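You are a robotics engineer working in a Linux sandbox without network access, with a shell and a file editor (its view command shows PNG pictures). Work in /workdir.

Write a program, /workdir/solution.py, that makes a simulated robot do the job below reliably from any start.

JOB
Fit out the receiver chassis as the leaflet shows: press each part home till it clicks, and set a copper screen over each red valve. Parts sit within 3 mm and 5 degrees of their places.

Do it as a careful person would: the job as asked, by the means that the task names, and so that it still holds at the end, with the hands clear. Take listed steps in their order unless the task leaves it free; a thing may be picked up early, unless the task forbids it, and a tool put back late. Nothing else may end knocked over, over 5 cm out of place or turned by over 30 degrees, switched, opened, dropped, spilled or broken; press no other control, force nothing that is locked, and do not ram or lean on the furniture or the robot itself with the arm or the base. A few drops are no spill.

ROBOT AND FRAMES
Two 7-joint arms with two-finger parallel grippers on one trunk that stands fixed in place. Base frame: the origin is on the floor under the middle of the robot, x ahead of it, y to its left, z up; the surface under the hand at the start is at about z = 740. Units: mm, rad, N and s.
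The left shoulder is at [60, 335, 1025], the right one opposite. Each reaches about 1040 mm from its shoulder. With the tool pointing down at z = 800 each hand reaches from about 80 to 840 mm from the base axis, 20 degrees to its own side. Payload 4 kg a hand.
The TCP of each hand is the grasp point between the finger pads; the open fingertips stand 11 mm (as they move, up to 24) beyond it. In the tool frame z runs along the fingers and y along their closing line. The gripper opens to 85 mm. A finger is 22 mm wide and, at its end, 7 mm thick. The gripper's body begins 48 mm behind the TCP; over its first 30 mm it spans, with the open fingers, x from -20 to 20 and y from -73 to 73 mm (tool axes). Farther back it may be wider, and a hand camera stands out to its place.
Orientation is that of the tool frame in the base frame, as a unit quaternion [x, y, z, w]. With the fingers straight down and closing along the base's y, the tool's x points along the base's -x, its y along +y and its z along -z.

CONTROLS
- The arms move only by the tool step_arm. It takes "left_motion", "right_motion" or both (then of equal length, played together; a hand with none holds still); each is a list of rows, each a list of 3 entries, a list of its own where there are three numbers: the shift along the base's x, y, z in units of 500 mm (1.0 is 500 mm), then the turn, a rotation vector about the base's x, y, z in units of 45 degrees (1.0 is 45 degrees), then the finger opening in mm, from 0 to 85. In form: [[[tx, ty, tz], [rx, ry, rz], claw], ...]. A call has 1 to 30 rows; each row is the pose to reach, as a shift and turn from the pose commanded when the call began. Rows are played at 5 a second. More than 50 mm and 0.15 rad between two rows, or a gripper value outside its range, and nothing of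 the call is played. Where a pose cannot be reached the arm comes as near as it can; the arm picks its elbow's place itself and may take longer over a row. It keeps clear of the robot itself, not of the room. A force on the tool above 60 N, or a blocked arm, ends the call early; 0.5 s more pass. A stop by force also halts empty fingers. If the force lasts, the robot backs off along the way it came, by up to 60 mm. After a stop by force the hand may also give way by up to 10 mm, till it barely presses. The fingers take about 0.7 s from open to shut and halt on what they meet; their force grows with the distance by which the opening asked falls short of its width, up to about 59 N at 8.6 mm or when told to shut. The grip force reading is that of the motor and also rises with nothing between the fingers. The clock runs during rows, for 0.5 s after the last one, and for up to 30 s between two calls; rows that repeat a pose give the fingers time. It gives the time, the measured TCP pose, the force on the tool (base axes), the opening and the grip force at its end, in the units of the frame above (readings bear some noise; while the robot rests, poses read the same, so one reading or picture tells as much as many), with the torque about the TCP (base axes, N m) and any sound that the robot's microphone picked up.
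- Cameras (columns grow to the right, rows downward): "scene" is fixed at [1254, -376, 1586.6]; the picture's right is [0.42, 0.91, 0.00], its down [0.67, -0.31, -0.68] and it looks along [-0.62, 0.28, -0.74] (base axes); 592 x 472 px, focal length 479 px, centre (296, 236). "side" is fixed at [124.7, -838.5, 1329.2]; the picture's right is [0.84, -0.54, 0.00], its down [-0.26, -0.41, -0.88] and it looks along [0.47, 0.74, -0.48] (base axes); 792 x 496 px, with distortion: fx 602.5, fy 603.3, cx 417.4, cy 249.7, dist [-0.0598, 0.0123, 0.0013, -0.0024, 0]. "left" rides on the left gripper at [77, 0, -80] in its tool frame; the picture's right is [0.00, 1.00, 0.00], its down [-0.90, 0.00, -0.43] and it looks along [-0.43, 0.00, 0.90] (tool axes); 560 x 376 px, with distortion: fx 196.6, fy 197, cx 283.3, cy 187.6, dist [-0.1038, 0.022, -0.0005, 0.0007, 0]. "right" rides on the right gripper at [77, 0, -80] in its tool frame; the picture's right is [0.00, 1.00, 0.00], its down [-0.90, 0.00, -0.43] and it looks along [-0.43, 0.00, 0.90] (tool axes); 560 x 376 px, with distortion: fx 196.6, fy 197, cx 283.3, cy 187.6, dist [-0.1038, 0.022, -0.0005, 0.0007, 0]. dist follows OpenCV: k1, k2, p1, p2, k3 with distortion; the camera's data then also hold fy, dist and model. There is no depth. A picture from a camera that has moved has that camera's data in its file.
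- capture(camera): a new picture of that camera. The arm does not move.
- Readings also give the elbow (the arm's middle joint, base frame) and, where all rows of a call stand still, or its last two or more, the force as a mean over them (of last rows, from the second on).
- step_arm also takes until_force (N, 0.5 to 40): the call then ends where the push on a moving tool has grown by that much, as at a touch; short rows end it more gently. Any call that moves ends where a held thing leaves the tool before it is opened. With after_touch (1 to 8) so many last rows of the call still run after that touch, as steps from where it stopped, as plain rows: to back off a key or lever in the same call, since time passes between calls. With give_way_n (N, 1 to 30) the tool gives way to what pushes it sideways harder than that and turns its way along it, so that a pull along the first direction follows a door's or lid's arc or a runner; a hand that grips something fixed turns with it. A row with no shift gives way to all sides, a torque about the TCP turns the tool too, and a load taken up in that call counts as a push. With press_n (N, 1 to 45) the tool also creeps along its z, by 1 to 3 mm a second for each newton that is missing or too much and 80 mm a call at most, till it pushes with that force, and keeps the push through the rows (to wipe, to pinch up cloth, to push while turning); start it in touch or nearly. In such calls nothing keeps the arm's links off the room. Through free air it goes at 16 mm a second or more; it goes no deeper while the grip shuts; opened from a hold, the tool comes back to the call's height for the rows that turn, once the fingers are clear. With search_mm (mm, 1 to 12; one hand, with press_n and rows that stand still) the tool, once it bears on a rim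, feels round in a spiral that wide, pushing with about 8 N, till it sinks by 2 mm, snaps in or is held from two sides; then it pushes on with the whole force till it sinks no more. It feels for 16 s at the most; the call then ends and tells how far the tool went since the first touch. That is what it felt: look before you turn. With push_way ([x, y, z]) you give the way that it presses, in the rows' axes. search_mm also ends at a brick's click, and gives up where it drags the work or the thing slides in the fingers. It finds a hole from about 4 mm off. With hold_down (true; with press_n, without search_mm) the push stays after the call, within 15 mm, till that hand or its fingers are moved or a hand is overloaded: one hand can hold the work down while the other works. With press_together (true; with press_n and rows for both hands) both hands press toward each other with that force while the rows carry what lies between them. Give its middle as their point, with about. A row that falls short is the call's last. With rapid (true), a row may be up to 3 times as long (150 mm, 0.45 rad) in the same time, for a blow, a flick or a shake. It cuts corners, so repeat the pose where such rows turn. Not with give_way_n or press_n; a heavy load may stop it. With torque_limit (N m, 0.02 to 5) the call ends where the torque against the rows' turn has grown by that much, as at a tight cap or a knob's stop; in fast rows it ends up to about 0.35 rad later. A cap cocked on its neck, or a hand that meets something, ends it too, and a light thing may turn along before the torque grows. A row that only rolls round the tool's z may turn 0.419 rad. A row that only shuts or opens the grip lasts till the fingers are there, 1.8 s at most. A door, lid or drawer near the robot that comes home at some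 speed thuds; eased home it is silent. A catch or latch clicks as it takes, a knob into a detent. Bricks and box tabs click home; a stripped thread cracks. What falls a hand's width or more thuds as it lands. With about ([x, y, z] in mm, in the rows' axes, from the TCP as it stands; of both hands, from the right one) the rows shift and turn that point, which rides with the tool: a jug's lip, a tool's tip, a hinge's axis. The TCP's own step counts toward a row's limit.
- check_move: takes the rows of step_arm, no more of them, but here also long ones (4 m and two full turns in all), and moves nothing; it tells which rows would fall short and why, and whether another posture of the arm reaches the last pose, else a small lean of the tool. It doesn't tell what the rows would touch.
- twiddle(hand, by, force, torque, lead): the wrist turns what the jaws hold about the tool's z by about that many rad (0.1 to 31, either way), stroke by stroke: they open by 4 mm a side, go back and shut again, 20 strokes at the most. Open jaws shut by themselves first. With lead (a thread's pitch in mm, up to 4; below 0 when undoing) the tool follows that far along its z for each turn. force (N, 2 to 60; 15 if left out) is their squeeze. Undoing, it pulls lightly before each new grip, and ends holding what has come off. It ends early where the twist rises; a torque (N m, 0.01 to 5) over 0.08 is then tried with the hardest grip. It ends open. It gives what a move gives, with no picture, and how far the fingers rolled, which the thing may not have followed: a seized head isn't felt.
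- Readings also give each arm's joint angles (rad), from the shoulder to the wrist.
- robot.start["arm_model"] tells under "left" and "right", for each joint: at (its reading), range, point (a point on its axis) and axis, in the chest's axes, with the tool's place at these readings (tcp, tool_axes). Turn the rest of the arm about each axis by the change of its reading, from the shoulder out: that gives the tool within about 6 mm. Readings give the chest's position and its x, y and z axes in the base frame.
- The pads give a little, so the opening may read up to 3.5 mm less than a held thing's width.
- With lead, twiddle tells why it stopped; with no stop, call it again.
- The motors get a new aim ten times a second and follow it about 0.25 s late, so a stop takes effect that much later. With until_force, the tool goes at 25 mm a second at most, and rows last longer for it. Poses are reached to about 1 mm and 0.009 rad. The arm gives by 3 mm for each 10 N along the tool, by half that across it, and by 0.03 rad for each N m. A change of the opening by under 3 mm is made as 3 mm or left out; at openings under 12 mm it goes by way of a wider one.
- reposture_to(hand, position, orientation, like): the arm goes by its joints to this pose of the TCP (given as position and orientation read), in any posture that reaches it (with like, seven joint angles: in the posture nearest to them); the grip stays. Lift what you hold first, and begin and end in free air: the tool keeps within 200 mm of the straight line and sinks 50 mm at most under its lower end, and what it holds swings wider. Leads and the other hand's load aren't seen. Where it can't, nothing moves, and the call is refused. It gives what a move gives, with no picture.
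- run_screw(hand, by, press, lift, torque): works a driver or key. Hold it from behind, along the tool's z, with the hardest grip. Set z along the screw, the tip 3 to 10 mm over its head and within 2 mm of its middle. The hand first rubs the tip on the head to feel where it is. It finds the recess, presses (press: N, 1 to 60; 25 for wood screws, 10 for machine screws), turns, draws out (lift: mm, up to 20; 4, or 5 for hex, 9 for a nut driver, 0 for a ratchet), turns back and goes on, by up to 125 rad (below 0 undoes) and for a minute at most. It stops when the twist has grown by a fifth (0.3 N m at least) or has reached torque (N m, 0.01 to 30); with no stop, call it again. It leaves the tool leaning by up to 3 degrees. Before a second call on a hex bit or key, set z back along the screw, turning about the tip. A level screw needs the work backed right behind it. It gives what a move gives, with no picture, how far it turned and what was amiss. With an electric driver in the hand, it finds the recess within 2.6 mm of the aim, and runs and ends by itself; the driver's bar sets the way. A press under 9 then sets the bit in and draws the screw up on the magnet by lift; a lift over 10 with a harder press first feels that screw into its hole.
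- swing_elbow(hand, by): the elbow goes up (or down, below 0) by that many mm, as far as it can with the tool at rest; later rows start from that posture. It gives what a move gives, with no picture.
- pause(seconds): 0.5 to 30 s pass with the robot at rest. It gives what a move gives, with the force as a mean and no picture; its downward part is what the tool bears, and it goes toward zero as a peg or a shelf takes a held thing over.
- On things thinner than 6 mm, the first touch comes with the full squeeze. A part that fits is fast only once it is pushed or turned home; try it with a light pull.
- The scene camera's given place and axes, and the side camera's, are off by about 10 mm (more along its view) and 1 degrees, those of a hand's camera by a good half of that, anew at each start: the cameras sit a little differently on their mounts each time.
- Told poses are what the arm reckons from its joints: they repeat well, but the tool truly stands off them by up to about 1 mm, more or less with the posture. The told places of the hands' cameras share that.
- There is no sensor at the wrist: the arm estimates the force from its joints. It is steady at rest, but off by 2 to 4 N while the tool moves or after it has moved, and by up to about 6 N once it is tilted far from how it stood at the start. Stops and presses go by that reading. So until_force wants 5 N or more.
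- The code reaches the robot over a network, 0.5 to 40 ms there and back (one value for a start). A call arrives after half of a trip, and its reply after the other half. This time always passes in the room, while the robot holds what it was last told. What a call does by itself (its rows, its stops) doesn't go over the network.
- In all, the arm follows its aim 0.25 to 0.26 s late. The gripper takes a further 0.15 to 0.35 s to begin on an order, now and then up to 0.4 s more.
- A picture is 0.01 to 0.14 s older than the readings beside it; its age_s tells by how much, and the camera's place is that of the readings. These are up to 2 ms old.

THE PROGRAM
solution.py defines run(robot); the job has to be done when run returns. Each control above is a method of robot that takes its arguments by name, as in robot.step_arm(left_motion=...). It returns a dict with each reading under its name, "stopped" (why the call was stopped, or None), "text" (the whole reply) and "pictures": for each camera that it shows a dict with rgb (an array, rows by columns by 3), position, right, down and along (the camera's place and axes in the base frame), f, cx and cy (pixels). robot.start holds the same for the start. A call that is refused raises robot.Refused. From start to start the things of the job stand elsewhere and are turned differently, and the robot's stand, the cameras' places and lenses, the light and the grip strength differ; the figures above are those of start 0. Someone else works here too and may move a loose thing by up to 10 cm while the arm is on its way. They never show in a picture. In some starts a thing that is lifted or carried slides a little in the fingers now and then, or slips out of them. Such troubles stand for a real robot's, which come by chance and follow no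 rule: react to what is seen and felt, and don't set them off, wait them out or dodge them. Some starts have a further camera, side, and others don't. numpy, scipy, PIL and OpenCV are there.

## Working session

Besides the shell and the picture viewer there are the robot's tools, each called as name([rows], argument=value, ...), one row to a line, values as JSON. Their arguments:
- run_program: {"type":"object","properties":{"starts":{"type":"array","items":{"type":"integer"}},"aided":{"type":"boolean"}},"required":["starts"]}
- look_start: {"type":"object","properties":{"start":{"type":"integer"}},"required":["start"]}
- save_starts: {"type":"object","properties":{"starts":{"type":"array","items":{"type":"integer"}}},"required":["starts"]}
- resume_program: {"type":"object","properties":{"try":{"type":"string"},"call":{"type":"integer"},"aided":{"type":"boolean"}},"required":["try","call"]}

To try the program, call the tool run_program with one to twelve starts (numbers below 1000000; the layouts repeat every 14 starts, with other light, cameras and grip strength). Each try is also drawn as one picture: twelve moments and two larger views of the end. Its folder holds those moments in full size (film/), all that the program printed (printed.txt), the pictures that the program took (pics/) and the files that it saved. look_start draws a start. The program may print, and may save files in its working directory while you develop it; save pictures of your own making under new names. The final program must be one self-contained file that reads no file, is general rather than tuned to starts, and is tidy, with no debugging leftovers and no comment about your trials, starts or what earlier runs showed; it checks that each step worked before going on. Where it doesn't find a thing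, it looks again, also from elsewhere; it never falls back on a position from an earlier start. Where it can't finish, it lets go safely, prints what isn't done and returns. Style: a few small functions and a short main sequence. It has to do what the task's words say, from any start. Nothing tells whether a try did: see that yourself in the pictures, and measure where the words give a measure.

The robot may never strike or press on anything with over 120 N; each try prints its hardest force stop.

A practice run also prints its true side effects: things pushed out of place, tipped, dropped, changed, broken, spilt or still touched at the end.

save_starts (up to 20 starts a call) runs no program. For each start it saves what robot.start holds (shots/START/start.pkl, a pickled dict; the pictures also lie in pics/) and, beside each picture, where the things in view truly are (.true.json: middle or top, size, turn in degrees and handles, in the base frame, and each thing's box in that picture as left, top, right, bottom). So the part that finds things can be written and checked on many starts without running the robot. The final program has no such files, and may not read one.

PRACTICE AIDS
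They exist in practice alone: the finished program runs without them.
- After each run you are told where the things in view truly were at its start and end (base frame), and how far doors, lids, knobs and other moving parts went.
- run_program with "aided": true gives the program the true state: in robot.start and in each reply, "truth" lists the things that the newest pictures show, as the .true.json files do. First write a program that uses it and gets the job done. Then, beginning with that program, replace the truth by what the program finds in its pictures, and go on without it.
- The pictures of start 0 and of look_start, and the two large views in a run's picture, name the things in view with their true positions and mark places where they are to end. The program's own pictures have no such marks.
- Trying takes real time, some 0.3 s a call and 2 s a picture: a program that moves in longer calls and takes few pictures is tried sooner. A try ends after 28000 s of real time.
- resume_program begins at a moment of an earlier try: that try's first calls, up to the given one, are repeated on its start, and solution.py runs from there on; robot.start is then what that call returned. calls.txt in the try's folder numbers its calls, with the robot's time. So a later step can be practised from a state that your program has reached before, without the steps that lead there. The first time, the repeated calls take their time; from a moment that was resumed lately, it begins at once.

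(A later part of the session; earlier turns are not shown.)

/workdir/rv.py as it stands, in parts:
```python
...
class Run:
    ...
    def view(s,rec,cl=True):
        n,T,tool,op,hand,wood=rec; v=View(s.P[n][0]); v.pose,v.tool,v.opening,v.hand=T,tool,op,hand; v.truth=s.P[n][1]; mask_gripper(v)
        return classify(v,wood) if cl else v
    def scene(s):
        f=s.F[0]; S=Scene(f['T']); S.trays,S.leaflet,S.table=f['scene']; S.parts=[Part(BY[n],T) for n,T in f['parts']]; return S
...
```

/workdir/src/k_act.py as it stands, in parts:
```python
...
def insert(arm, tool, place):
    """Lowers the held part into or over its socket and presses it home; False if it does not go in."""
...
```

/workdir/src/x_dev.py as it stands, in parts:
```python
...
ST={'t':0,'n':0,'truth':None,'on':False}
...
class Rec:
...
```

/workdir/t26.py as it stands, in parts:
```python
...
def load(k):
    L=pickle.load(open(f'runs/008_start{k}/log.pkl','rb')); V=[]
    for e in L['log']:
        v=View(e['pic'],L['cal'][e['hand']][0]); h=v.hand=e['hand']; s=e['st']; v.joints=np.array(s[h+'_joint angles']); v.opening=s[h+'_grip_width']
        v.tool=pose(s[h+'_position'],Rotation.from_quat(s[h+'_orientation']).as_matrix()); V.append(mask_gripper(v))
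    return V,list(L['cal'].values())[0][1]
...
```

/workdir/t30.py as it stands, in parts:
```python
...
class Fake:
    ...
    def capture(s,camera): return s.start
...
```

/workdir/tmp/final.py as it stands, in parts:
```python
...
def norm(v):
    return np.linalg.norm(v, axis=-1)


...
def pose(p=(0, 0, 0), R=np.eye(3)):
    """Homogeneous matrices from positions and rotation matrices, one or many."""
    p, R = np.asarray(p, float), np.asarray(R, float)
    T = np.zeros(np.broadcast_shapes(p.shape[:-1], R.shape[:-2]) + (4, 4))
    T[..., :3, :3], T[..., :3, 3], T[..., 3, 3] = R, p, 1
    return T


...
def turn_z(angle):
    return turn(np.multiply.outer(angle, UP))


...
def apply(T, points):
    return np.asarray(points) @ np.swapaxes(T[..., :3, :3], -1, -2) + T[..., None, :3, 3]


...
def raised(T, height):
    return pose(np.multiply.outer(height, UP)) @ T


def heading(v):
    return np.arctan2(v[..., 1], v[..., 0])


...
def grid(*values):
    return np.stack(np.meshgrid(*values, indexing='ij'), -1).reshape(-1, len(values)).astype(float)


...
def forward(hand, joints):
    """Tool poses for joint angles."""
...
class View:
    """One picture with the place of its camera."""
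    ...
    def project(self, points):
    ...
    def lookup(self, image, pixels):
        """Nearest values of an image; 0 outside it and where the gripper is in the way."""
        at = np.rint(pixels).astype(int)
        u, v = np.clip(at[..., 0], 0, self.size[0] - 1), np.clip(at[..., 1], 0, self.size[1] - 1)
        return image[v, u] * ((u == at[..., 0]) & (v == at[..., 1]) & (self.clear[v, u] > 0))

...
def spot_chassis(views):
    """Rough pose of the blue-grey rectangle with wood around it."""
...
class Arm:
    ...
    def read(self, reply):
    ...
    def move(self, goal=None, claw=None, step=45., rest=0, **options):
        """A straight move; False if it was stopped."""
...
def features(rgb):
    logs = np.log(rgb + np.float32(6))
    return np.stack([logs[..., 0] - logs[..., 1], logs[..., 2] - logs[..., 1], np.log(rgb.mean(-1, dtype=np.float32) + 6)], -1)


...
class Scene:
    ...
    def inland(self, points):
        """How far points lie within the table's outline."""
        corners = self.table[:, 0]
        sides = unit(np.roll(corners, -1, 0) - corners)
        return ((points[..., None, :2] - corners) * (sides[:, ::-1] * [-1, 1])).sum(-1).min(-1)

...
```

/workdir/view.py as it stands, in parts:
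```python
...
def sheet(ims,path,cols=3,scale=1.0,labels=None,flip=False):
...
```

resume_program(try="013_start123", call=130)

```text
start 123: the program ran to its end; ended at 301 s after 15 calls; force stops 0; side effects: rd fuse is still touched; picture: runs/014_start123/film.png
truly, at the start (base frame, mm): copper screen middle [698.0, 326.0, 785.0], turned -52.0 degrees; copper screen middle [817.0, -112.0, 777.0], turned -30.0 degrees; green coil middle [799.0, 157.0, 755.0], turned -101.0 degrees; blue coil middle [792.0, 508.0, 755.0], turned 2.0 degrees; red valve middle [765.0, 384.0, 763.0], turned 97.0 degrees; red valve middle [627.0, 300.0, 790.0], turned -90.0 degrees; gold valve middle [493.0, -143.0, 758.0], turned -178.0 degrees; clear valve middle [605.0, 536.0, 755.0], turned -168.0 degrees; clear valve middle [807.0, -199.0, 758.0], turned 0.0 degrees; square filter can middle [627.0, 375.0, 782.0], turned -90.0 degrees; square filter can middle [627.0, -275.0, 782.0], turned -90.0 degrees; smoothing capacitor middle [482.0, -202.0, 763.0], turned 63.0 degrees; smoothing capacitor middle [583.0, -272.0, 763.0], turned -23.0 degrees; large knob middle [497.0, 551.0, 751.0], turned 102.0 degrees; small knob middle [493.0, 212.0, 751.0], turned 122.0 degrees; small knob middle [464.0, -80.0, 751.0], turned -153.0 degrees
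truly, at the end (base frame, mm): copper screen middle [698.0, 326.0, 785.0], turned -52.0 degrees; copper screen middle [817.0, -112.0, 777.0], turned -30.0 degrees; green coil middle [799.0, 157.0, 755.0], turned -101.0 degrees; blue coil middle [792.0, 508.0, 755.0], turned 2.0 degrees; red valve middle [765.0, 384.0, 763.0], turned 97.0 degrees; red valve middle [627.0, 300.0, 790.0], turned -90.0 degrees; gold valve middle [493.0, -143.0, 758.0], turned -178.0 degrees; clear valve middle [605.0, 536.0, 755.0], turned -168.0 degrees; clear valve middle [824.0, -154.0, 755.0], turned -112.0 degrees; square filter can middle [627.0, 375.0, 782.0], turned -90.0 degrees; square filter can middle [627.0, -275.0, 782.0], turned -90.0 degrees; smoothing capacitor middle [482.0, -202.0, 763.0], turned 63.0 degrees; smoothing capacitor middle [583.0, -272.0, 763.0], turned -23.0 degrees; large knob middle [575.0, 128.0, 798.0], turned 89.0 degrees; small knob middle [575.0, 60.0, 798.0], turned 137.0 degrees; small knob middle [575.0, 4.0, 798.0], turned -138.0 degrees
closed 287.1 [ 686.  -376.   780.1] 17.5 61.7 None 
up 289.7 [ 686.3 -376.3  838.8] 17.5 61.7 None 
swung 295.3 [475.7  54.8 831.7] 17.5 61.8 None 
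down 297.6 [475.5  54.7 786.6] 17.5 62.2 None 
None
None
None
```

```bash
cd /workdir; cat > solution.py <<'EOF'
import os
os.environ['OMP_NUM_THREADS']=os.environ['OPENBLAS_NUM_THREADS']='1'
import sys; sys.path.insert(0,'/workdir/src')
from k_act import *
import x_dev
CLAW=5.
def run(robot):
    r=x_dev.Rec(robot)
    if 'right' not in robot.start.get('pictures',{}):
        robot.start['pictures']=robot.capture(camera='right')['pictures']
    arm=Arm(r,'right'); arm.claw=5.
    def say(t): print(t,x_dev.ST['t'],arm.pose[:3,3],arm.width,r.last['right_finger_force'],r.last.get('heard'),(arm.stopped or '')[:70])
    if CLAW!=5: arm.move(claw=CLAW,rest=2); say('eased')
    arm.move(raised(arm.aim,-45),step=10,until_force=8); say('down')
    for k in range(3):
        r.capture(camera='right'); r.capture(camera='scene')
        print(r.pause(seconds=0.5).get('heard'))
EOF
```

```text
(no output)
```

resume_program(try="013_start123", call=136)

```text
start 123: the program ran to its end; ended at 303 s after 11 calls; force stops 0; side effects: rd fuse is still touched; picture: runs/015_start123/film.png
truly, at the start (base frame, mm): copper screen middle [698.0, 326.0, 785.0], turned -52.0 degrees; copper screen middle [817.0, -112.0, 777.0], turned -30.0 degrees; green coil middle [799.0, 157.0, 755.0], turned -101.0 degrees; blue coil middle [792.0, 508.0, 755.0], turned 2.0 degrees; red valve middle [765.0, 384.0, 763.0], turned 97.0 degrees; red valve middle [627.0, 300.0, 790.0], turned -90.0 degrees; gold valve middle [493.0, -143.0, 758.0], turned -178.0 degrees; clear valve middle [605.0, 536.0, 755.0], turned -168.0 degrees; clear valve middle [807.0, -199.0, 758.0], turned 0.0 degrees; square filter can middle [627.0, 375.0, 782.0], turned -90.0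 degrees; square filter can middle [627.0, -275.0, 782.0], turned -90.0 degrees; smoothing capacitor middle [482.0, -202.0, 763.0], turned 63.0 degrees; smoothing capacitor middle [583.0, -272.0, 763.0], turned -23.0 degrees; large knob middle [497.0, 551.0, 751.0], turned 102.0 degrees; small knob middle [493.0, 212.0, 751.0], turned 122.0 degrees; small knob middle [464.0, -80.0, 751.0], turned -153.0 degrees
truly, at the end (base frame, mm): copper screen middle [698.0, 326.0, 785.0], turned -52.0 degrees; copper screen middle [817.0, -112.0, 777.0], turned -30.0 degrees; green coil middle [799.0, 157.0, 755.0], turned -101.0 degrees; blue coil middle [792.0, 508.0, 755.0], turned 2.0 degrees; red valve middle [765.0, 384.0, 763.0], turned 97.0 degrees; red valve middle [627.0, 300.0, 790.0], turned -90.0 degrees; gold valve middle [493.0, -143.0, 758.0], turned -178.0 degrees; clear valve middle [605.0, 536.0, 755.0], turned -168.0 degrees; clear valve middle [824.0, -154.0, 755.0], turned -112.0 degrees; square filter can middle [627.0, 375.0, 782.0], turned -90.0 degrees; square filter can middle [627.0, -275.0, 782.0], turned -90.0 degrees; smoothing capacitor middle [482.0, -202.0, 763.0], turned 63.0 degrees; smoothing capacitor middle [583.0, -272.0, 763.0], turned -23.0 degrees; large knob middle [575.0, 128.0, 798.0], turned 89.0 degrees; small knob middle [575.0, 60.0, 798.0], turned 137.0 degrees; small knob middle [575.0, 4.0, 798.0], turned -138.0 degrees
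down 299.8 [475.5  56.5 786.2] 17.5 61.6 None 
None
None
None
```

```bash
ls /workdir/runs/015*/pics
```

```text
168_right.json
168_right.png
170_right.json
170_right.png
171_scene.json
171_scene.png
173_right.json
173_right.png
174_scene.json
174_scene.png
176_right.json
176_right.png
177_scene.json
177_scene.png
```

```bash
cd /workdir; cat > solution.py <<'EOF'
import os
os.environ['OMP_NUM_THREADS']=os.environ['OPENBLAS_NUM_THREADS']='1'
import sys; sys.path.insert(0,'/workdir/src')
from k_act import *
import x_dev
def run(robot):
    r=x_dev.Rec(robot)
    if 'right' not in robot.start.get('pictures',{}):
        robot.start['pictures']=robot.capture(camera='right')['pictures']
    arm=Arm(r,'right'); arm.claw=5.
    def say(t): print(t,x_dev.ST['t'],arm.pose[:3,3],arm.width,r.last['right_finger_force'],r.last.get('heard'),(arm.stopped or '')[:70])
    for c in (13.5,5,15,5,16,5,14.5):
        arm.move(claw=c,rest=4); say(f'claw {c}')
    r.capture(camera='right')
    arm.move(claw=30); say('open')
    for k in range(3):
        r.capture(camera='right')
        print(r.pause(seconds=0.5).get('heard'))
    for c in (14.5,30,14.5,5,30,27,40,27):
        arm.move(claw=c,rest=4); say(f'empty claw {c}')
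EOF
```

```text
(no output)
```

resume_program(try="013_start123", call=136)

```text
start 123: the program ran to its end; ended at 329 s after 24 calls; force stops 0; side effects: none; picture: runs/016_start123/film.png
truly, at the start (base frame, mm): copper screen middle [698.0, 326.0, 785.0], turned -52.0 degrees; copper screen middle [817.0, -112.0, 777.0], turned -30.0 degrees; green coil middle [799.0, 157.0, 755.0], turned -101.0 degrees; blue coil middle [792.0, 508.0, 755.0], turned 2.0 degrees; red valve middle [765.0, 384.0, 763.0], turned 97.0 degrees; red valve middle [627.0, 300.0, 790.0], turned -90.0 degrees; gold valve middle [493.0, -143.0, 758.0], turned -178.0 degrees; clear valve middle [605.0, 536.0, 755.0], turned -168.0 degrees; clear valve middle [807.0, -199.0, 758.0], turned 0.0 degrees; square filter can middle [627.0, 375.0, 782.0], turned -90.0 degrees; square filter can middle [627.0, -275.0, 782.0], turned -90.0 degrees; smoothing capacitor middle [482.0, -202.0, 763.0], turned 63.0 degrees; smoothing capacitor middle [583.0, -272.0, 763.0], turned -23.0 degrees; large knob middle [497.0, 551.0, 751.0], turned 102.0 degrees; small knob middle [493.0, 212.0, 751.0], turned 122.0 degrees; small knob middle [464.0, -80.0, 751.0], turned -153.0 degrees
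truly, at the end (base frame, mm): copper screen middle [698.0, 326.0, 785.0], turned -52.0 degrees; copper screen middle [817.0, -112.0, 777.0], turned -30.0 degrees; green coil middle [799.0, 157.0, 755.0], turned -101.0 degrees; blue coil middle [792.0, 508.0, 755.0], turned 2.0 degrees; red valve middle [765.0, 384.0, 763.0], turned 97.0 degrees; red valve middle [627.0, 300.0, 790.0], turned -90.0 degrees; gold valve middle [493.0, -143.0, 758.0], turned -178.0 degrees; clear valve middle [605.0, 536.0, 755.0], turned -168.0 degrees; clear valve middle [824.0, -154.0, 755.0], turned -112.0 degrees; square filter can middle [627.0, 375.0, 782.0], turned -90.0 degrees; square filter can middle [627.0, -275.0, 782.0], turned -90.0 degrees; smoothing capacitor middle [482.0, -202.0, 763.0], turned 63.0 degrees; smoothing capacitor middle [583.0, -272.0, 763.0], turned -23.0 degrees; large knob middle [575.0, 128.0, 798.0], turned 89.0 degrees; small knob middle [575.0, 60.0, 798.0], turned 137.0 degrees; small knob middle [575.0, 4.0, 798.0], turned -138.0 degrees
claw 13.5 298.9 [475.9  55.5 831.8] 17.5 26.9 None 
claw 5 300.8 [475.9  55.5 831.8] 17.5 61.7 None 
claw 15 302.3 [475.9  55.5 831.7] 17.5 22.0 None 
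claw 5 304.2 [475.9  55.5 831.8] 17.5 61.8 None 
claw 16 305.8 [475.9  55.5 831.8] 15.8 0.1 None 
claw 5 307.7 [475.9  55.5 831.8] 5.6 0.0 None 
claw 14.5 309.4 [475.9  55.5 831.8] 14.9 0.0 None 
open 310.6 [475.9  55.5 831.8] 29.7 0.1 None 
None
None
None
empty claw 14.5 315.6 [475.9  55.5 831.8] 14.9 0.1 None 
empty claw 30 317.8 [475.9  55.5 831.8] 29.7 0.2 None 
empty claw 14.5 319.7 [475.9  55.5 831.8] 14.9 0.1 None 
empty claw 5 321.6 [475.9  55.5 831.8] 5.6 0.0 None 
empty claw 30 323.7 [475.9  55.5 831.8] 30.4 0.1 None 
empty claw 27 325.2 [475.9  55.5 831.8] 27.7 0.1 None 
empty claw 40 327.1 [475.9  55.5 831.8] 40.3 0.0 None 
empty claw 27 329.1 [475.9  55.5 831.8] 27.7 0.0 None
```

```bash
cd /workdir; cat view.py | head -30; python -c "
import glob,cv2,numpy as np
f=sorted(glob.glob('runs/016*/pics/*right.png'))[1:]
ims=[cv2.imread(x) for x in f]
cv2.imwrite('tmp/a.png',np.vstack([np.hstack(ims[:2]),np.hstack(ims[2:4])]))"
```

```text
import cv2, numpy as np
def sheet(ims,path,cols=3,scale=1.0,labels=None,flip=False):
    out=[]
    for i,im in enumerate(ims):
        im=np.ascontiguousarray(im[::-1,::-1,::-1] if flip else im[...,::-1])
        if scale!=1: im=cv2.resize(im,None,fx=scale,fy=scale,interpolation=cv2.INTER_CUBIC if scale>1 else cv2.INTER_AREA)
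        cv2.putText(im,str(labels[i] if labels else i),(4,16),0,0.5,(0,255,255),1,cv2.LINE_AA)
        out.append(im)
    H=max(i.shape[0] for i in out); W=max(i.shape[1] for i in out)
    out=[np.pad(i,((0,H-i.shape[0]),(0,W-i.shape[1]),(0,0))) for i in out]
    while len(out)%cols: out.append(np.zeros_like(out[0]))
    cv2.imwrite(path,np.vstack([np.hstack(out[j:j+cols]) for j in range(0,len(out),cols)]))
```

View /workdir/tmp/a.png

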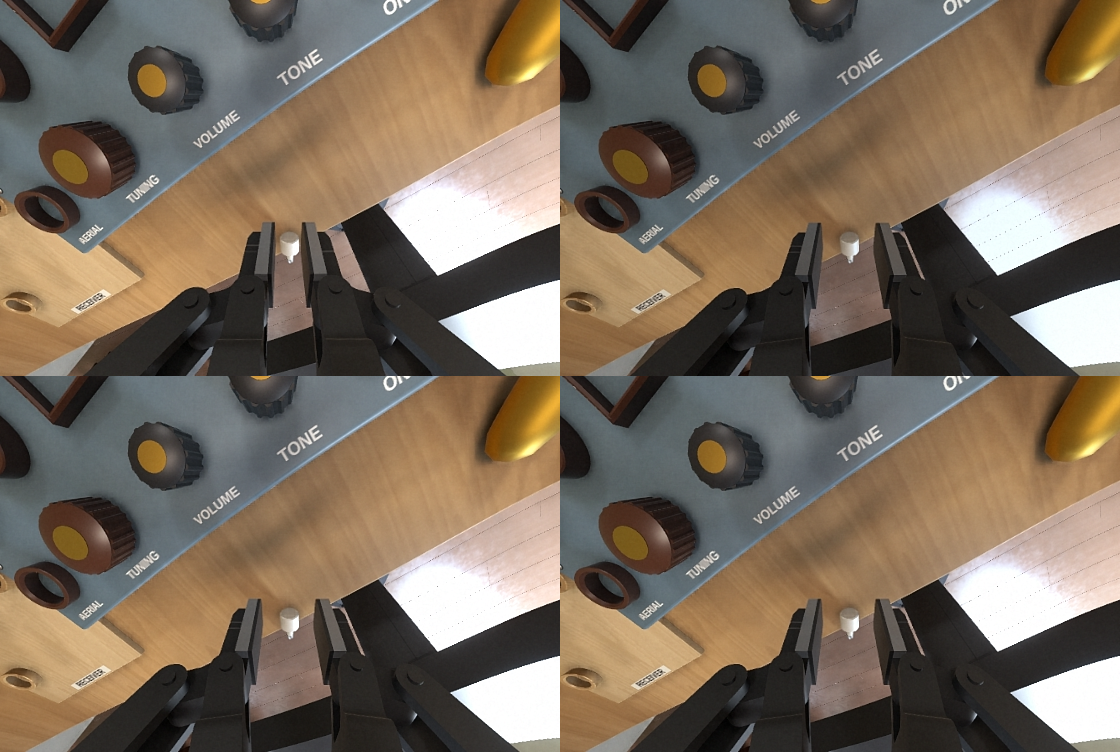

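```bash
cd /workdir; export OMP_NUM_THREADS=1 OPENBLAS_NUM_THREADS=1; grep "^1056#477 STOP" runs/013_start123/log.txt; cat > t20.py <<'EOF'
from rv import *
for j in ([0.218, 0.92, -0.113, 1.243, 0.44, 1.408, -2.564],[0.234, 0.721, -0.089, 1.539, 0.429, 1.401, -2.553]):
    T=forward('right',np.array(j)); print(T[:3,3],T[:3,2])
ims=[]
for name in ['013_start123','013_start122','013_start125','012_start116','012_start117','012_start118']:
    R=Run(name); S=R.scene(); f=R.F[0]
    views=[R.view(r,False) for r in f['views']]
    xs,ys=np.arange(-330,520,2.5),np.arange(-820,820,2.5)
    cells=apply(S.chassis,grid(xs,ys,[TABLE-CHASSIS_TOP]))
    best=np.zeros(len(cells)); im=np.zeros((len(cells),3),np.uint8)
    for v in views:
        p=v.project(cells); w=v.lookup(v.clear,p)/norm(cells-v.eye)
        rgb=np.stack([v.lookup(v.rgb[...,c],p) for c in range(3)],-1)
        m=w>best; im[m]=rgb[m]; best[m]=w[m]
    d=S.inland(cells); im[np.abs(d)<2]=(0,255,0)
    ims.append(im.reshape(len(xs),len(ys),3)[::-1,::-1]); print(name,S.chassis[:3,3])
sheet(ims,'tmp/a.png',2)
EOF
python t20.py
```

```text
1056#477 STOP reposture_to stopped (right hand): the held thing left the tool; the commanded pose is now the measured one [0.218, 0.92, -0.113, 1.243, 0.44, 1.408, -2.564] [0.234, 0.721, -0.089, 1.539, 0.429, 1.401, -2.553] [0.22, 0.59, -0.11, 1.74, 0.44, 1.41, -2.56]
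[ 554.9 -301.7  838.9] [-0.2 -0.4 -0.9]
[ 461.5 -329.   888.1] [-0.3 -0.5 -0.8]
013_start123 [641.7  49.2 784. ]
013_start122 [642.8  51.1 784. ]
013_start125 [640.5  99.  784. ]
012_start116 [692.1  49.8 784. ]
012_start117 [642.8  51.3 784. ]
012_start118 [642.3  49.8 784. ]
```

View /workdir/tmp/a.png

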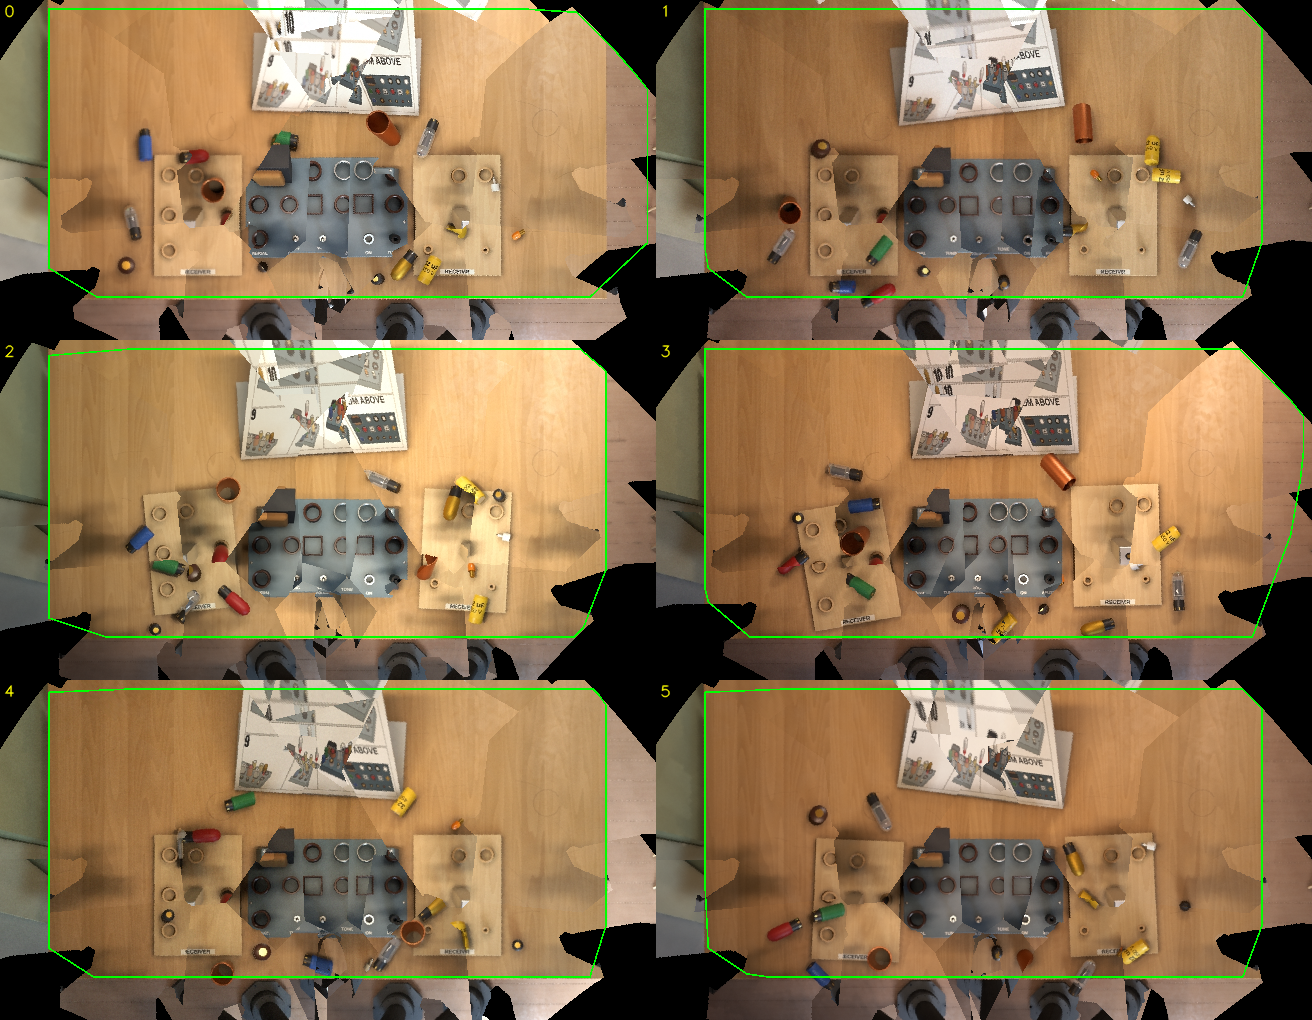

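```bash
cd /workdir; cat > solution.py <<'EOF'
import os
os.environ['OMP_NUM_THREADS']=os.environ['OPENBLAS_NUM_THREADS']='1'
import sys; sys.path.insert(0,'/workdir/src')
from k_act import *
import x_dev
def run(robot):
    r=x_dev.Rec(robot)
    if 'right' not in robot.start.get('pictures',{}):
        robot.start['pictures']=robot.capture(camera='right')['pictures']
    arm=Arm(r,'right'); arm.claw=17.
    def say(t): print(t,x_dev.ST['t'],arm.pose[:3,3],arm.width,r.last['right_finger_force'],r.last.get('heard'),(arm.stopped or '')[:70])
    say('start'); z=arm.pose[2,3]
    d=np.array([4.9,8.7,0])/10
    arm.move(pose([500,-450,z],arm.aim[:3,:3]),step=20); say('a')
    arm.move(pose([600,-540,z],arm.aim[:3,:3]),step=20); say('a')
    arm.move(pose([700,-540,z-50],turn_z(-1.06)@arm.aim[:3,:3]),step=20); say('b'); print(arm.pose[:3,1])
    rows=[[[40*k/500,0,0],[0,0,0],17 if k<1 else 85] for k in range(1,6)]
    arm.read(r.step_arm(right_motion=rows)); say('c')
    for k in range(5):
        t=r.capture(camera='scene')['truth']
        print(x_dev.ST['t'],[(p['centre'],p['tilt']) for p in t if 'capac' in p['name']])
        r.pause(seconds=0.5)
EOF
sed -n '168,175p' runs/013_start123/calls.txt
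```

```text
168 366.9 s step_arm
169 369.8 s step_arm
170 371.9 s step_arm
171 373.2 s step_arm
172 374.6 s step_arm
173 375.6 s reposture_to
174 378.8 s reposture_to
175 382.0 s reposture_to
```

resume_program(try="013_start123", call=172, aided=true)

```text
start 123: the program ran to its end; ended at 393 s after 15 calls; force stops 0; side effects: rd fuse on the floor; picture: runs/017_start123/film.png
truly, at the start (base frame, mm): copper screen middle [698.0, 326.0, 785.0], turned -52.0 degrees; copper screen middle [817.0, -112.0, 777.0], turned -30.0 degrees; green coil middle [799.0, 157.0, 755.0], turned -101.0 degrees; blue coil middle [792.0, 508.0, 755.0], turned 2.0 degrees; red valve middle [765.0, 384.0, 763.0], turned 97.0 degrees; red valve middle [627.0, 300.0, 790.0], turned -90.0 degrees; gold valve middle [493.0, -143.0, 758.0], turned -178.0 degrees; clear valve middle [605.0, 536.0, 755.0], turned -168.0 degrees; clear valve middle [807.0, -199.0, 758.0], turned 0.0 degrees; square filter can middle [627.0, 375.0, 782.0], turned -90.0 degrees; square filter can middle [627.0, -275.0, 782.0], turned -90.0 degrees; smoothing capacitor middle [482.0, -202.0, 763.0], turned 63.0 degrees; smoothing capacitor middle [583.0, -272.0, 763.0], turned -23.0 degrees; large knob middle [497.0, 551.0, 751.0], turned 102.0 degrees; small knob middle [493.0, 212.0, 751.0], turned 122.0 degrees; small knob middle [464.0, -80.0, 751.0], turned -153.0 degrees
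truly, at the end (base frame, mm): copper screen middle [698.0, 326.0, 785.0], turned -52.0 degrees; copper screen middle [817.0, -112.0, 777.0], turned -30.0 degrees; green coil middle [799.0, 157.0, 755.0], turned -101.0 degrees; blue coil middle [792.0, 508.0, 755.0], turned 2.0 degrees; red valve middle [765.0, 384.0, 763.0], turned 97.0 degrees; red valve middle [627.0, 300.0, 790.0], turned -90.0 degrees; gold valve middle [493.0, -143.0, 758.0], turned -178.0 degrees; clear valve middle [605.0, 536.0, 755.0], turned -168.0 degrees; clear valve middle [824.0, -154.0, 755.0], turned -112.0 degrees; square filter can middle [627.0, 375.0, 782.0], turned -90.0 degrees; square filter can middle [627.0, -275.0, 782.0], turned -90.0 degrees; smoothing capacitor middle [656.0, -468.0, 755.0], turned -1.0 degrees; smoothing capacitor middle [583.0, -272.0, 763.0], turned -23.0 degrees; large knob middle [575.0, 128.0, 798.0], turned 89.0 degrees; small knob middle [575.0, 60.0, 798.0], turned 137.0 degrees; small knob middle [575.0, 4.0, 798.0], turned -138.0 degrees
start 0 [ 486.6 -205.1  838. ] 29.0 62.0 None 
a 381.0 [ 500.7 -449.8  838.6] 29.0 61.6 None 
a 382.1 [ 526.1 -473.2  839.1] 29.0 61.9 None 
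b 385.0 [ 626.8 -472.9  787.6] 29.0 62.0 None 
[ 1. -0. -0.]
c 387.4 [ 702.7 -473.6  788.1] 84.8 0.1 None 
387.4 [([656.0, -468.0, 755.0], 90), ([583.0, -272.0, 763.0], 90)]
388.4 [([656.0, -468.0, 755.0], 90), ([583.0, -272.0, 763.0], 90)]
389.5 [([656.0, -468.0, 755.0], 90), ([583.0, -272.0, 763.0], 90)]
390.5 [([656.0, -468.0, 755.0], 90), ([583.0, -272.0, 763.0], 90)]
391.6 [([656.0, -468.0, 755.0], 90), ([583.0, -272.0, 763.0], 90)]
```

```bash
cd /workdir; cat runs/017_start123/log.txt | cut -c1-400; cat runs/017_start123/calls.txt | tail -16 | head -6; grep -h SHORT runs/01[1-3]*/log.txt | cut -c1-200 | head
```

```text
382#2 SHORT right hand out of reach, approached as far as the arm can: row 2 (row 2: joint 6 at its end (1 is at the shoulder); short by 3.0 mm and 0.0 rad)
387#4 SHORT right hand out of reach, approached as far as the arm can: row 2 (row 2: joint 4 at its end (1 is at the shoulder); short by 3.0 mm and 0.0 rad)
172 377.1 s step_arm
173 377.1 s capture
174 381.0 s step_arm
175 382.1 s step_arm
176 385.0 s step_arm
177 387.4 s step_arm
```

```bash
cd /workdir; export OMP_NUM_THREADS=1 OPENBLAS_NUM_THREADS=1; cp tmp/stub.py solution.py; python -c "
import cv2,numpy as np
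from view import sheet
ims=[cv2.imread(f'runs/013_start124/pics/{n}.png')[...,::-1] for n in ('000_scene','000_side','000_left','000_right','010_left','013_left')]
sheet(ims,'tmp/a.png',3,scale=0.62)"; ls shots/12; python -c "
import pickle;s=pickle.load(open('/workdir/shots/12/start.pkl','rb'));print(s.keys());print({k:v for k,v in s['pictures']['scene'].items() if k!='rgb'})"; cat shots/12/pics/*scene.true.json | head -c 600
```

```text
pics
start.pkl
dict_keys(['stopped', 'text', 'time_s', 'left_position', 'left_orientation', 'left_wrist_force', 'left_wrist_torque', 'left_grip_width', 'left_finger_force', 'left_joint angles', 'left_elbow', 'right_position', 'right_orientation', 'right_wrist_force', 'right_wrist_torque', 'right_grip_width', 'right_finger_force', 'right_joint angles', 'right_elbow', 'chest position', 'chest axes', 'pictures', 'arm_model'])
{'position': array([ 537.2,  -60.9, 1734.2]), 'right': array([0.9883, 0.1523, 0.    ]), 'down': array([ 0.1313, -0.852 , -0.5068]), 'along': array([-0.0772,  0.5009, -0.862 ]), 'f': 457.4, 'cx': 296.0, 'cy': 236.0, 'age_s': 0.028}
{"time_s": 0.0, "things": [{"name": "copper screen", "centre": [315.0, 807.0, 785.0], "size": [42.0, 42.0, 74.0], "yaw": 154.0, "tilt": 0, "foot_top_z": [748.0, 822.0], "box": [250, 106, 267, 136]}, {"name": "copper screen", "centre": [299.0, 417.0, 777.0], "size": [42.0, 42.0, 74.0], "yaw": 139.0, "tilt": 0, "foot_top_z": [740.0, 814.0], "box": [210, 229, 233, 259]}, {"name": "green coil", "centre": [262.0, 878.0, 763.0], "size": [30.0, 30.0, 68.0], "yaw": 7.0, "tilt": 90, "foot_top_z": [745.0, 780.0], "box": [240, 95, 252, 119]}, {"name": "blue coil", "centre": [191.0, 834.0, 763.0], "size":
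```

View /workdir/tmp/a.png

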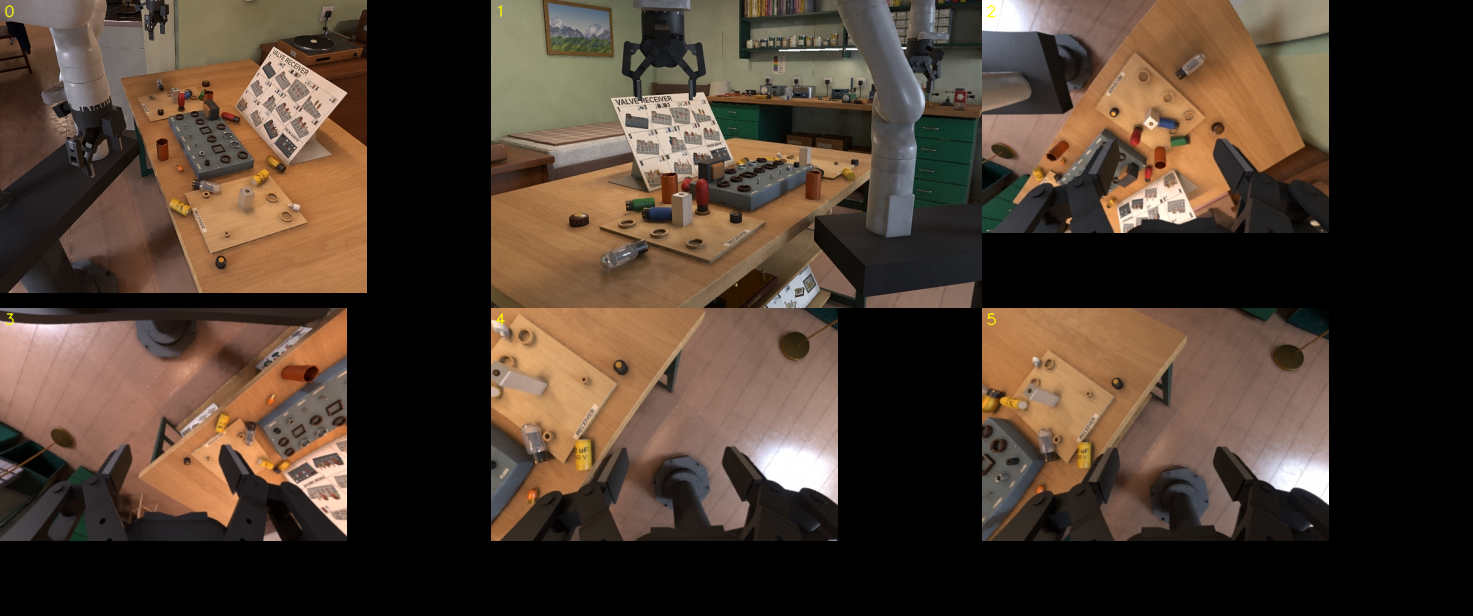

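save_starts(starts=[124,26,68,82,96,138,152,166,180,194,29,30,31,32,33,34,35,36,37,38])

```text
shots/124: start.pkl, pics/000_scene.true.json, pics/000_right.true.json, pics/000_left.true.json, pics/000_side.true.json
shots/26: start.pkl, pics/000_scene.true.json, pics/000_right.true.json, pics/000_left.true.json, pics/000_side.true.json
shots/68: start.pkl, pics/000_scene.true.json, pics/000_right.true.json, pics/000_left.true.json, pics/000_side.true.json
shots/82: start.pkl, pics/000_scene.true.json, pics/000_right.true.json, pics/000_left.true.json, pics/000_side.true.json
shots/96: start.pkl, pics/000_scene.true.json, pics/000_right.true.json, pics/000_left.true.json, pics/000_side.true.json
shots/138: start.pkl, pics/000_scene.true.json, pics/000_right.true.json, pics/000_left.true.json, pics/000_side.true.json
shots/152: start.pkl, pics/000_scene.true.json, pics/000_right.true.json, pics/000_left.true.json, pics/000_side.true.json
shots/166: start.pkl, pics/000_scene.true.json, pics/000_right.true.json, pics/000_left.true.json, pics/000_side.true.json
shots/180: start.pkl, pics/000_scene.true.json, pics/000_right.true.json, pics/000_left.true.json, pics/000_side.true.json
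shots/194: start.pkl, pics/000_scene.true.json, pics/000_right.true.json, pics/000_left.true.json, pics/000_side.true.json
shots/29: start.pkl, pics/000_scene.true.json, pics/000_right.true.json, pics/000_left.true.json, pics/000_side.true.json
shots/30: start.pkl, pics/000_scene.true.json, pics/000_right.true.json, pics/000_left.true.json, pics/000_side.true.json
shots/31: start.pkl, pics/000_scene.true.json, pics/000_right.true.json, pics/000_left.true.json, pics/000_side.true.json
shots/32: start.pkl, pics/000_scene.true.json, pics/000_right.true.json, pics/000_left.true.json, pics/000_side.true.json
shots/33: start.pkl, pics/000_scene.true.json, pics/000_right.true.json, pics/000_left.true.json, pics/000_side.true.json
shots/34: start.pkl, pics/000_scene.true.json, pics/000_right.true.json, pics/000_left.true.json, pics/000_side.true.json
shots/35: start.pkl, pics/000_scene.true.json, pics/000_right.true.json, pics/000_left.true.json, pics/000_side.true.json
shots/36: start.pkl, pics/000_scene.true.json, pics/000_right.true.json, pics/000_left.true.json, pics/000_side.true.json
shots/37: start.pkl, pics/000_scene.true.json, pics/000_right.true.json, pics/000_left.true.json, pics/000_side.true.json
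shots/38: start.pkl, pics/000_scene.true.json, pics/000_right.true.json, pics/000_left.true.json, pics/000_side.true.json
```

```bash
cd /workdir; export OMP_NUM_THREADS=1 OPENBLAS_NUM_THREADS=1; cat solution.py | head -3; cat > t21.py <<'EOF'
from rv import *
import json,os,time
def load(k):
    s=pickle.load(open(f'shots/{k}/start.pkl','rb')); return s,[View(p) for p in s['pictures'].values()]
KS=sorted(map(int,os.listdir('shots')),key=lambda k:(k%14,k))
if __name__=='__main__':
    last=None
    for k in KS:
        s,views=load(k); T=spot_chassis(views)
        if k%14!=last: print('\n',k%14,end=': '); last=k%14
        print(f"{k}({len(views)}) {T[0,3]:.0f},{T[1,3]:.0f},{np.degrees(heading(T[:3,0])):.0f}",end=' | ')
EOF
time python t21.py
```

```text
import os
os.environ['OMP_NUM_THREADS']=os.environ['OPENBLAS_NUM_THREADS']='1'
import sys; sys.path.insert(0,'/workdir/src')

 0: 0(4) 629,-74,0 | 14(4) 623,-61,15 | 28(4) 641,-50,0 | 
 1: 1(4) 629,112,0 | 15(4) 635,94,0 | 29(4) 629,82,0 | 
 2: 2(4) 629,-50,0 | 16(4) 641,-50,0 | 30(4) 635,-50,0 | 
 3: 3(4) 671,-8,0 | 17(4) 677,-8,0 | 31(4) 683,-8,0 | 
 4: 4(4) 677,46,0 | 18(4) 677,52,0 | 32(4) 665,17,6 | 50012(4) 683,47,9 | 
 5: 5(4) 623,46,0 | 19(4) 617,46,3 | 33(4) 635,35,6 | 
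 6: 6(4) 629,46,3 | 20(4) 629,40,0 | 34(4) 629,34,3 | 
 7: 7(4) 629,-43,6 | 21(4) 623,-43,6 | 35(4) 643,27,84 | 1001(4) 635,-56,0 | 777777(4) 629,-61,6 | 
 8: 8(4) 635,52,0 | 22(4) 623,52,0 | 36(4) 635,40,0 | 
 9: 9(4) 635,-50,0 | 23(4) 623,-68,0 | 37(4) 623,-49,6 | 
 10: 10(4) 563,16,-3 | 24(4) 599,47,9 | 38(4) 623,40,0 | 
 11: 11(4) 629,40,0 | 25(4) 635,40,0 | 
 12: 12(4) 418,560,45 | 26(4) 424,554,45 | 40(4) 448,518,45 | 54(4) 412,554,45 | 68(4) 418,530,45 | 82(4) 418,560,45 | 96(4) 418,548,45 | 124(4) 502,32,45 | 138(4) 418,554,45 | 152(4) 412,548,45 | 166(4) 418,548,45 | 180(4) 412,548,45 | 194(4) 424,560,45 | 
 13: 13(4) 629,100,0 | 27(4) 623,88,0 | 
real	2m8.981s
user	2m7.248s
sys	0m1.164s
```

```bash
cd /workdir; export OMP_NUM_THREADS=1 OPENBLAS_NUM_THREADS=1; cat > t22.py <<'EOF'
from t21 import *
ims=[];lab=[]
for k in (124,35,10,32):
    s,views=load(k)
    cell, xs, ys = 6., np.arange(0, 1100, 6.), np.arange(-700, 1000, 6.)
    cells = grid(xs, ys, [CHASSIS_TOP - 10]).reshape(len(xs), len(ys), 3)
    for n,v in zip(s['pictures'],views):
        p=v.project(cells); im=np.stack([v.lookup(v.rgb[...,c],p) for c in range(3)],-1).astype(np.uint8)
        red, green, b = np.moveaxis(np.log(cv2.blur(np.float32(v.rgb), (3, 3)) + 8), -1, 0)
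        m=v.lookup(((b - red > -0.05) & (green - red > 0.03) & (green > 3.9) & (green - b < 0.15)) * 1., p)
        im[m>0]=im[m>0]//2+np.uint8([0,0,127])
        ims.append(im[::-1,::-1]); lab.append(f'{k} {n}')
sheet(ims,'tmp/a.png',4,labels=lab,scale=1.15)
EOF
python t22.py
```

```text
(no output)
```

View /workdir/tmp/a.png

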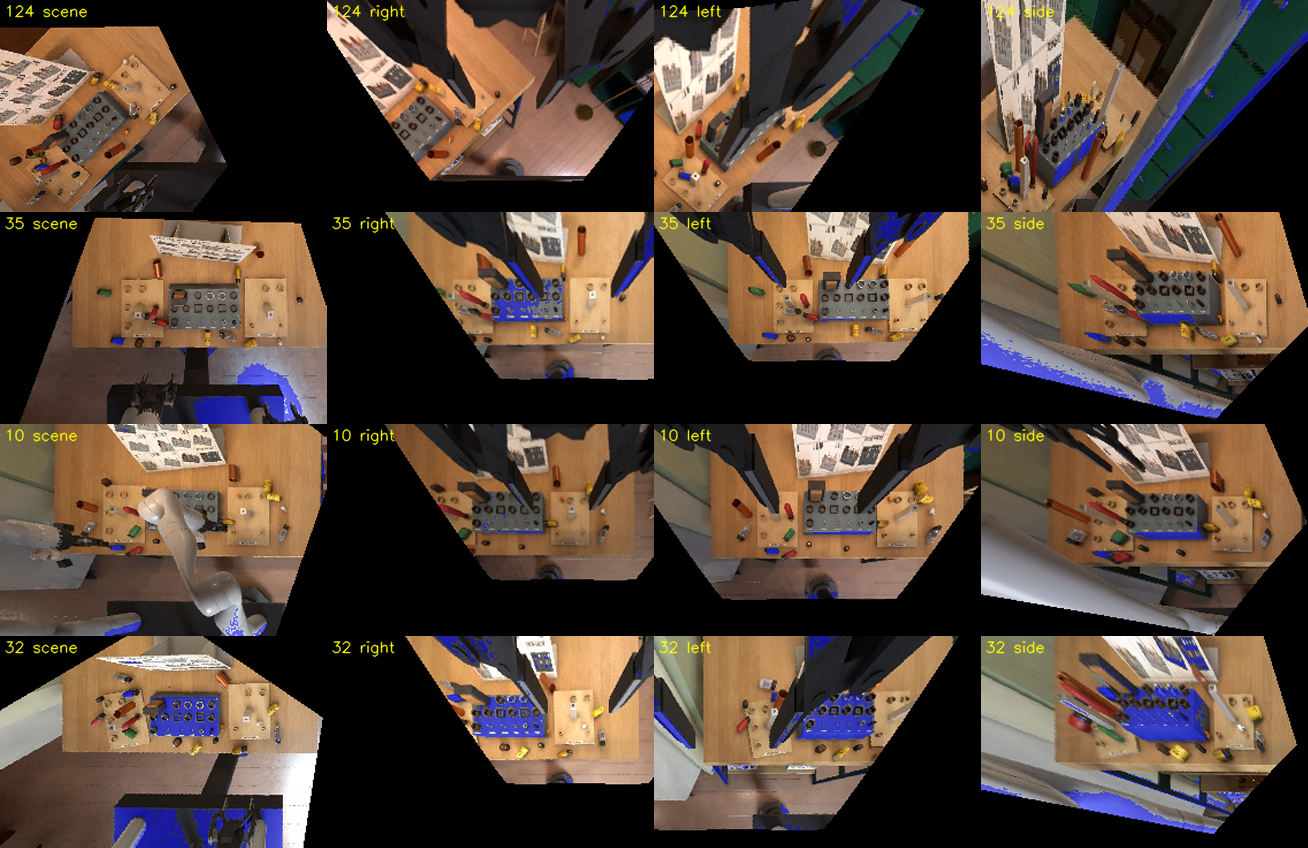

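```bash
cd /workdir; export OMP_NUM_THREADS=1 OPENBLAS_NUM_THREADS=1; cat > t23.py <<'EOF'
from t21 import *
def maps(view,cells):
    pixels=view.project(cells)
    tones=features(cv2.blur(np.float32(view.rgb),(3,3)))
    tones=np.stack([view.lookup(tones[...,k],pixels) for k in range(3)],-1)
    warmth=(tones[...,0]-tones[...,1])*(tones[...,2]>4.2)
    wood=np.median(tones[warmth>=np.percentile(warmth[tones[...,2]>0],88)],0)
    off=tones-wood
    paint=(norm(off[...,:2]-COLOURS['paint'][:2])<0.16)&(np.abs(off[...,2]+0.2)<0.5)
    w=(norm(off[...,:2]-[-0.04,0.06])<0.14)&(np.abs(off[...,2])<0.6)
    return paint,w
if __name__=='__main__':
  ims=[];lab=[]
  for k in (124,35,10,32,14):
    s,views=load(k)
    cell, xs, ys = 6., np.arange(0, 1100, 6.), np.arange(-700, 1000, 6.)
    cells = grid(xs, ys, [CHASSIS_TOP - 10]).reshape(len(xs), len(ys), 3)
    for n,v in zip(s['pictures'],views):
        p=v.project(cells); im=np.stack([v.lookup(v.rgb[...,c],p) for c in range(3)],-1).astype(np.uint8)
        m,w=maps(v,cells)
        im[m>0]=im[m>0]//2+np.uint8([0,0,127]); im[w]=im[w]//2+np.uint8([0,100,0])
        ims.append(im[::-1,::-1]); lab.append(f'{k} {n}')
  sheet(ims,'tmp/a.png',4,labels=lab,scale=1.05)
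EOF
python t23.py
```

```text
(no output)
```

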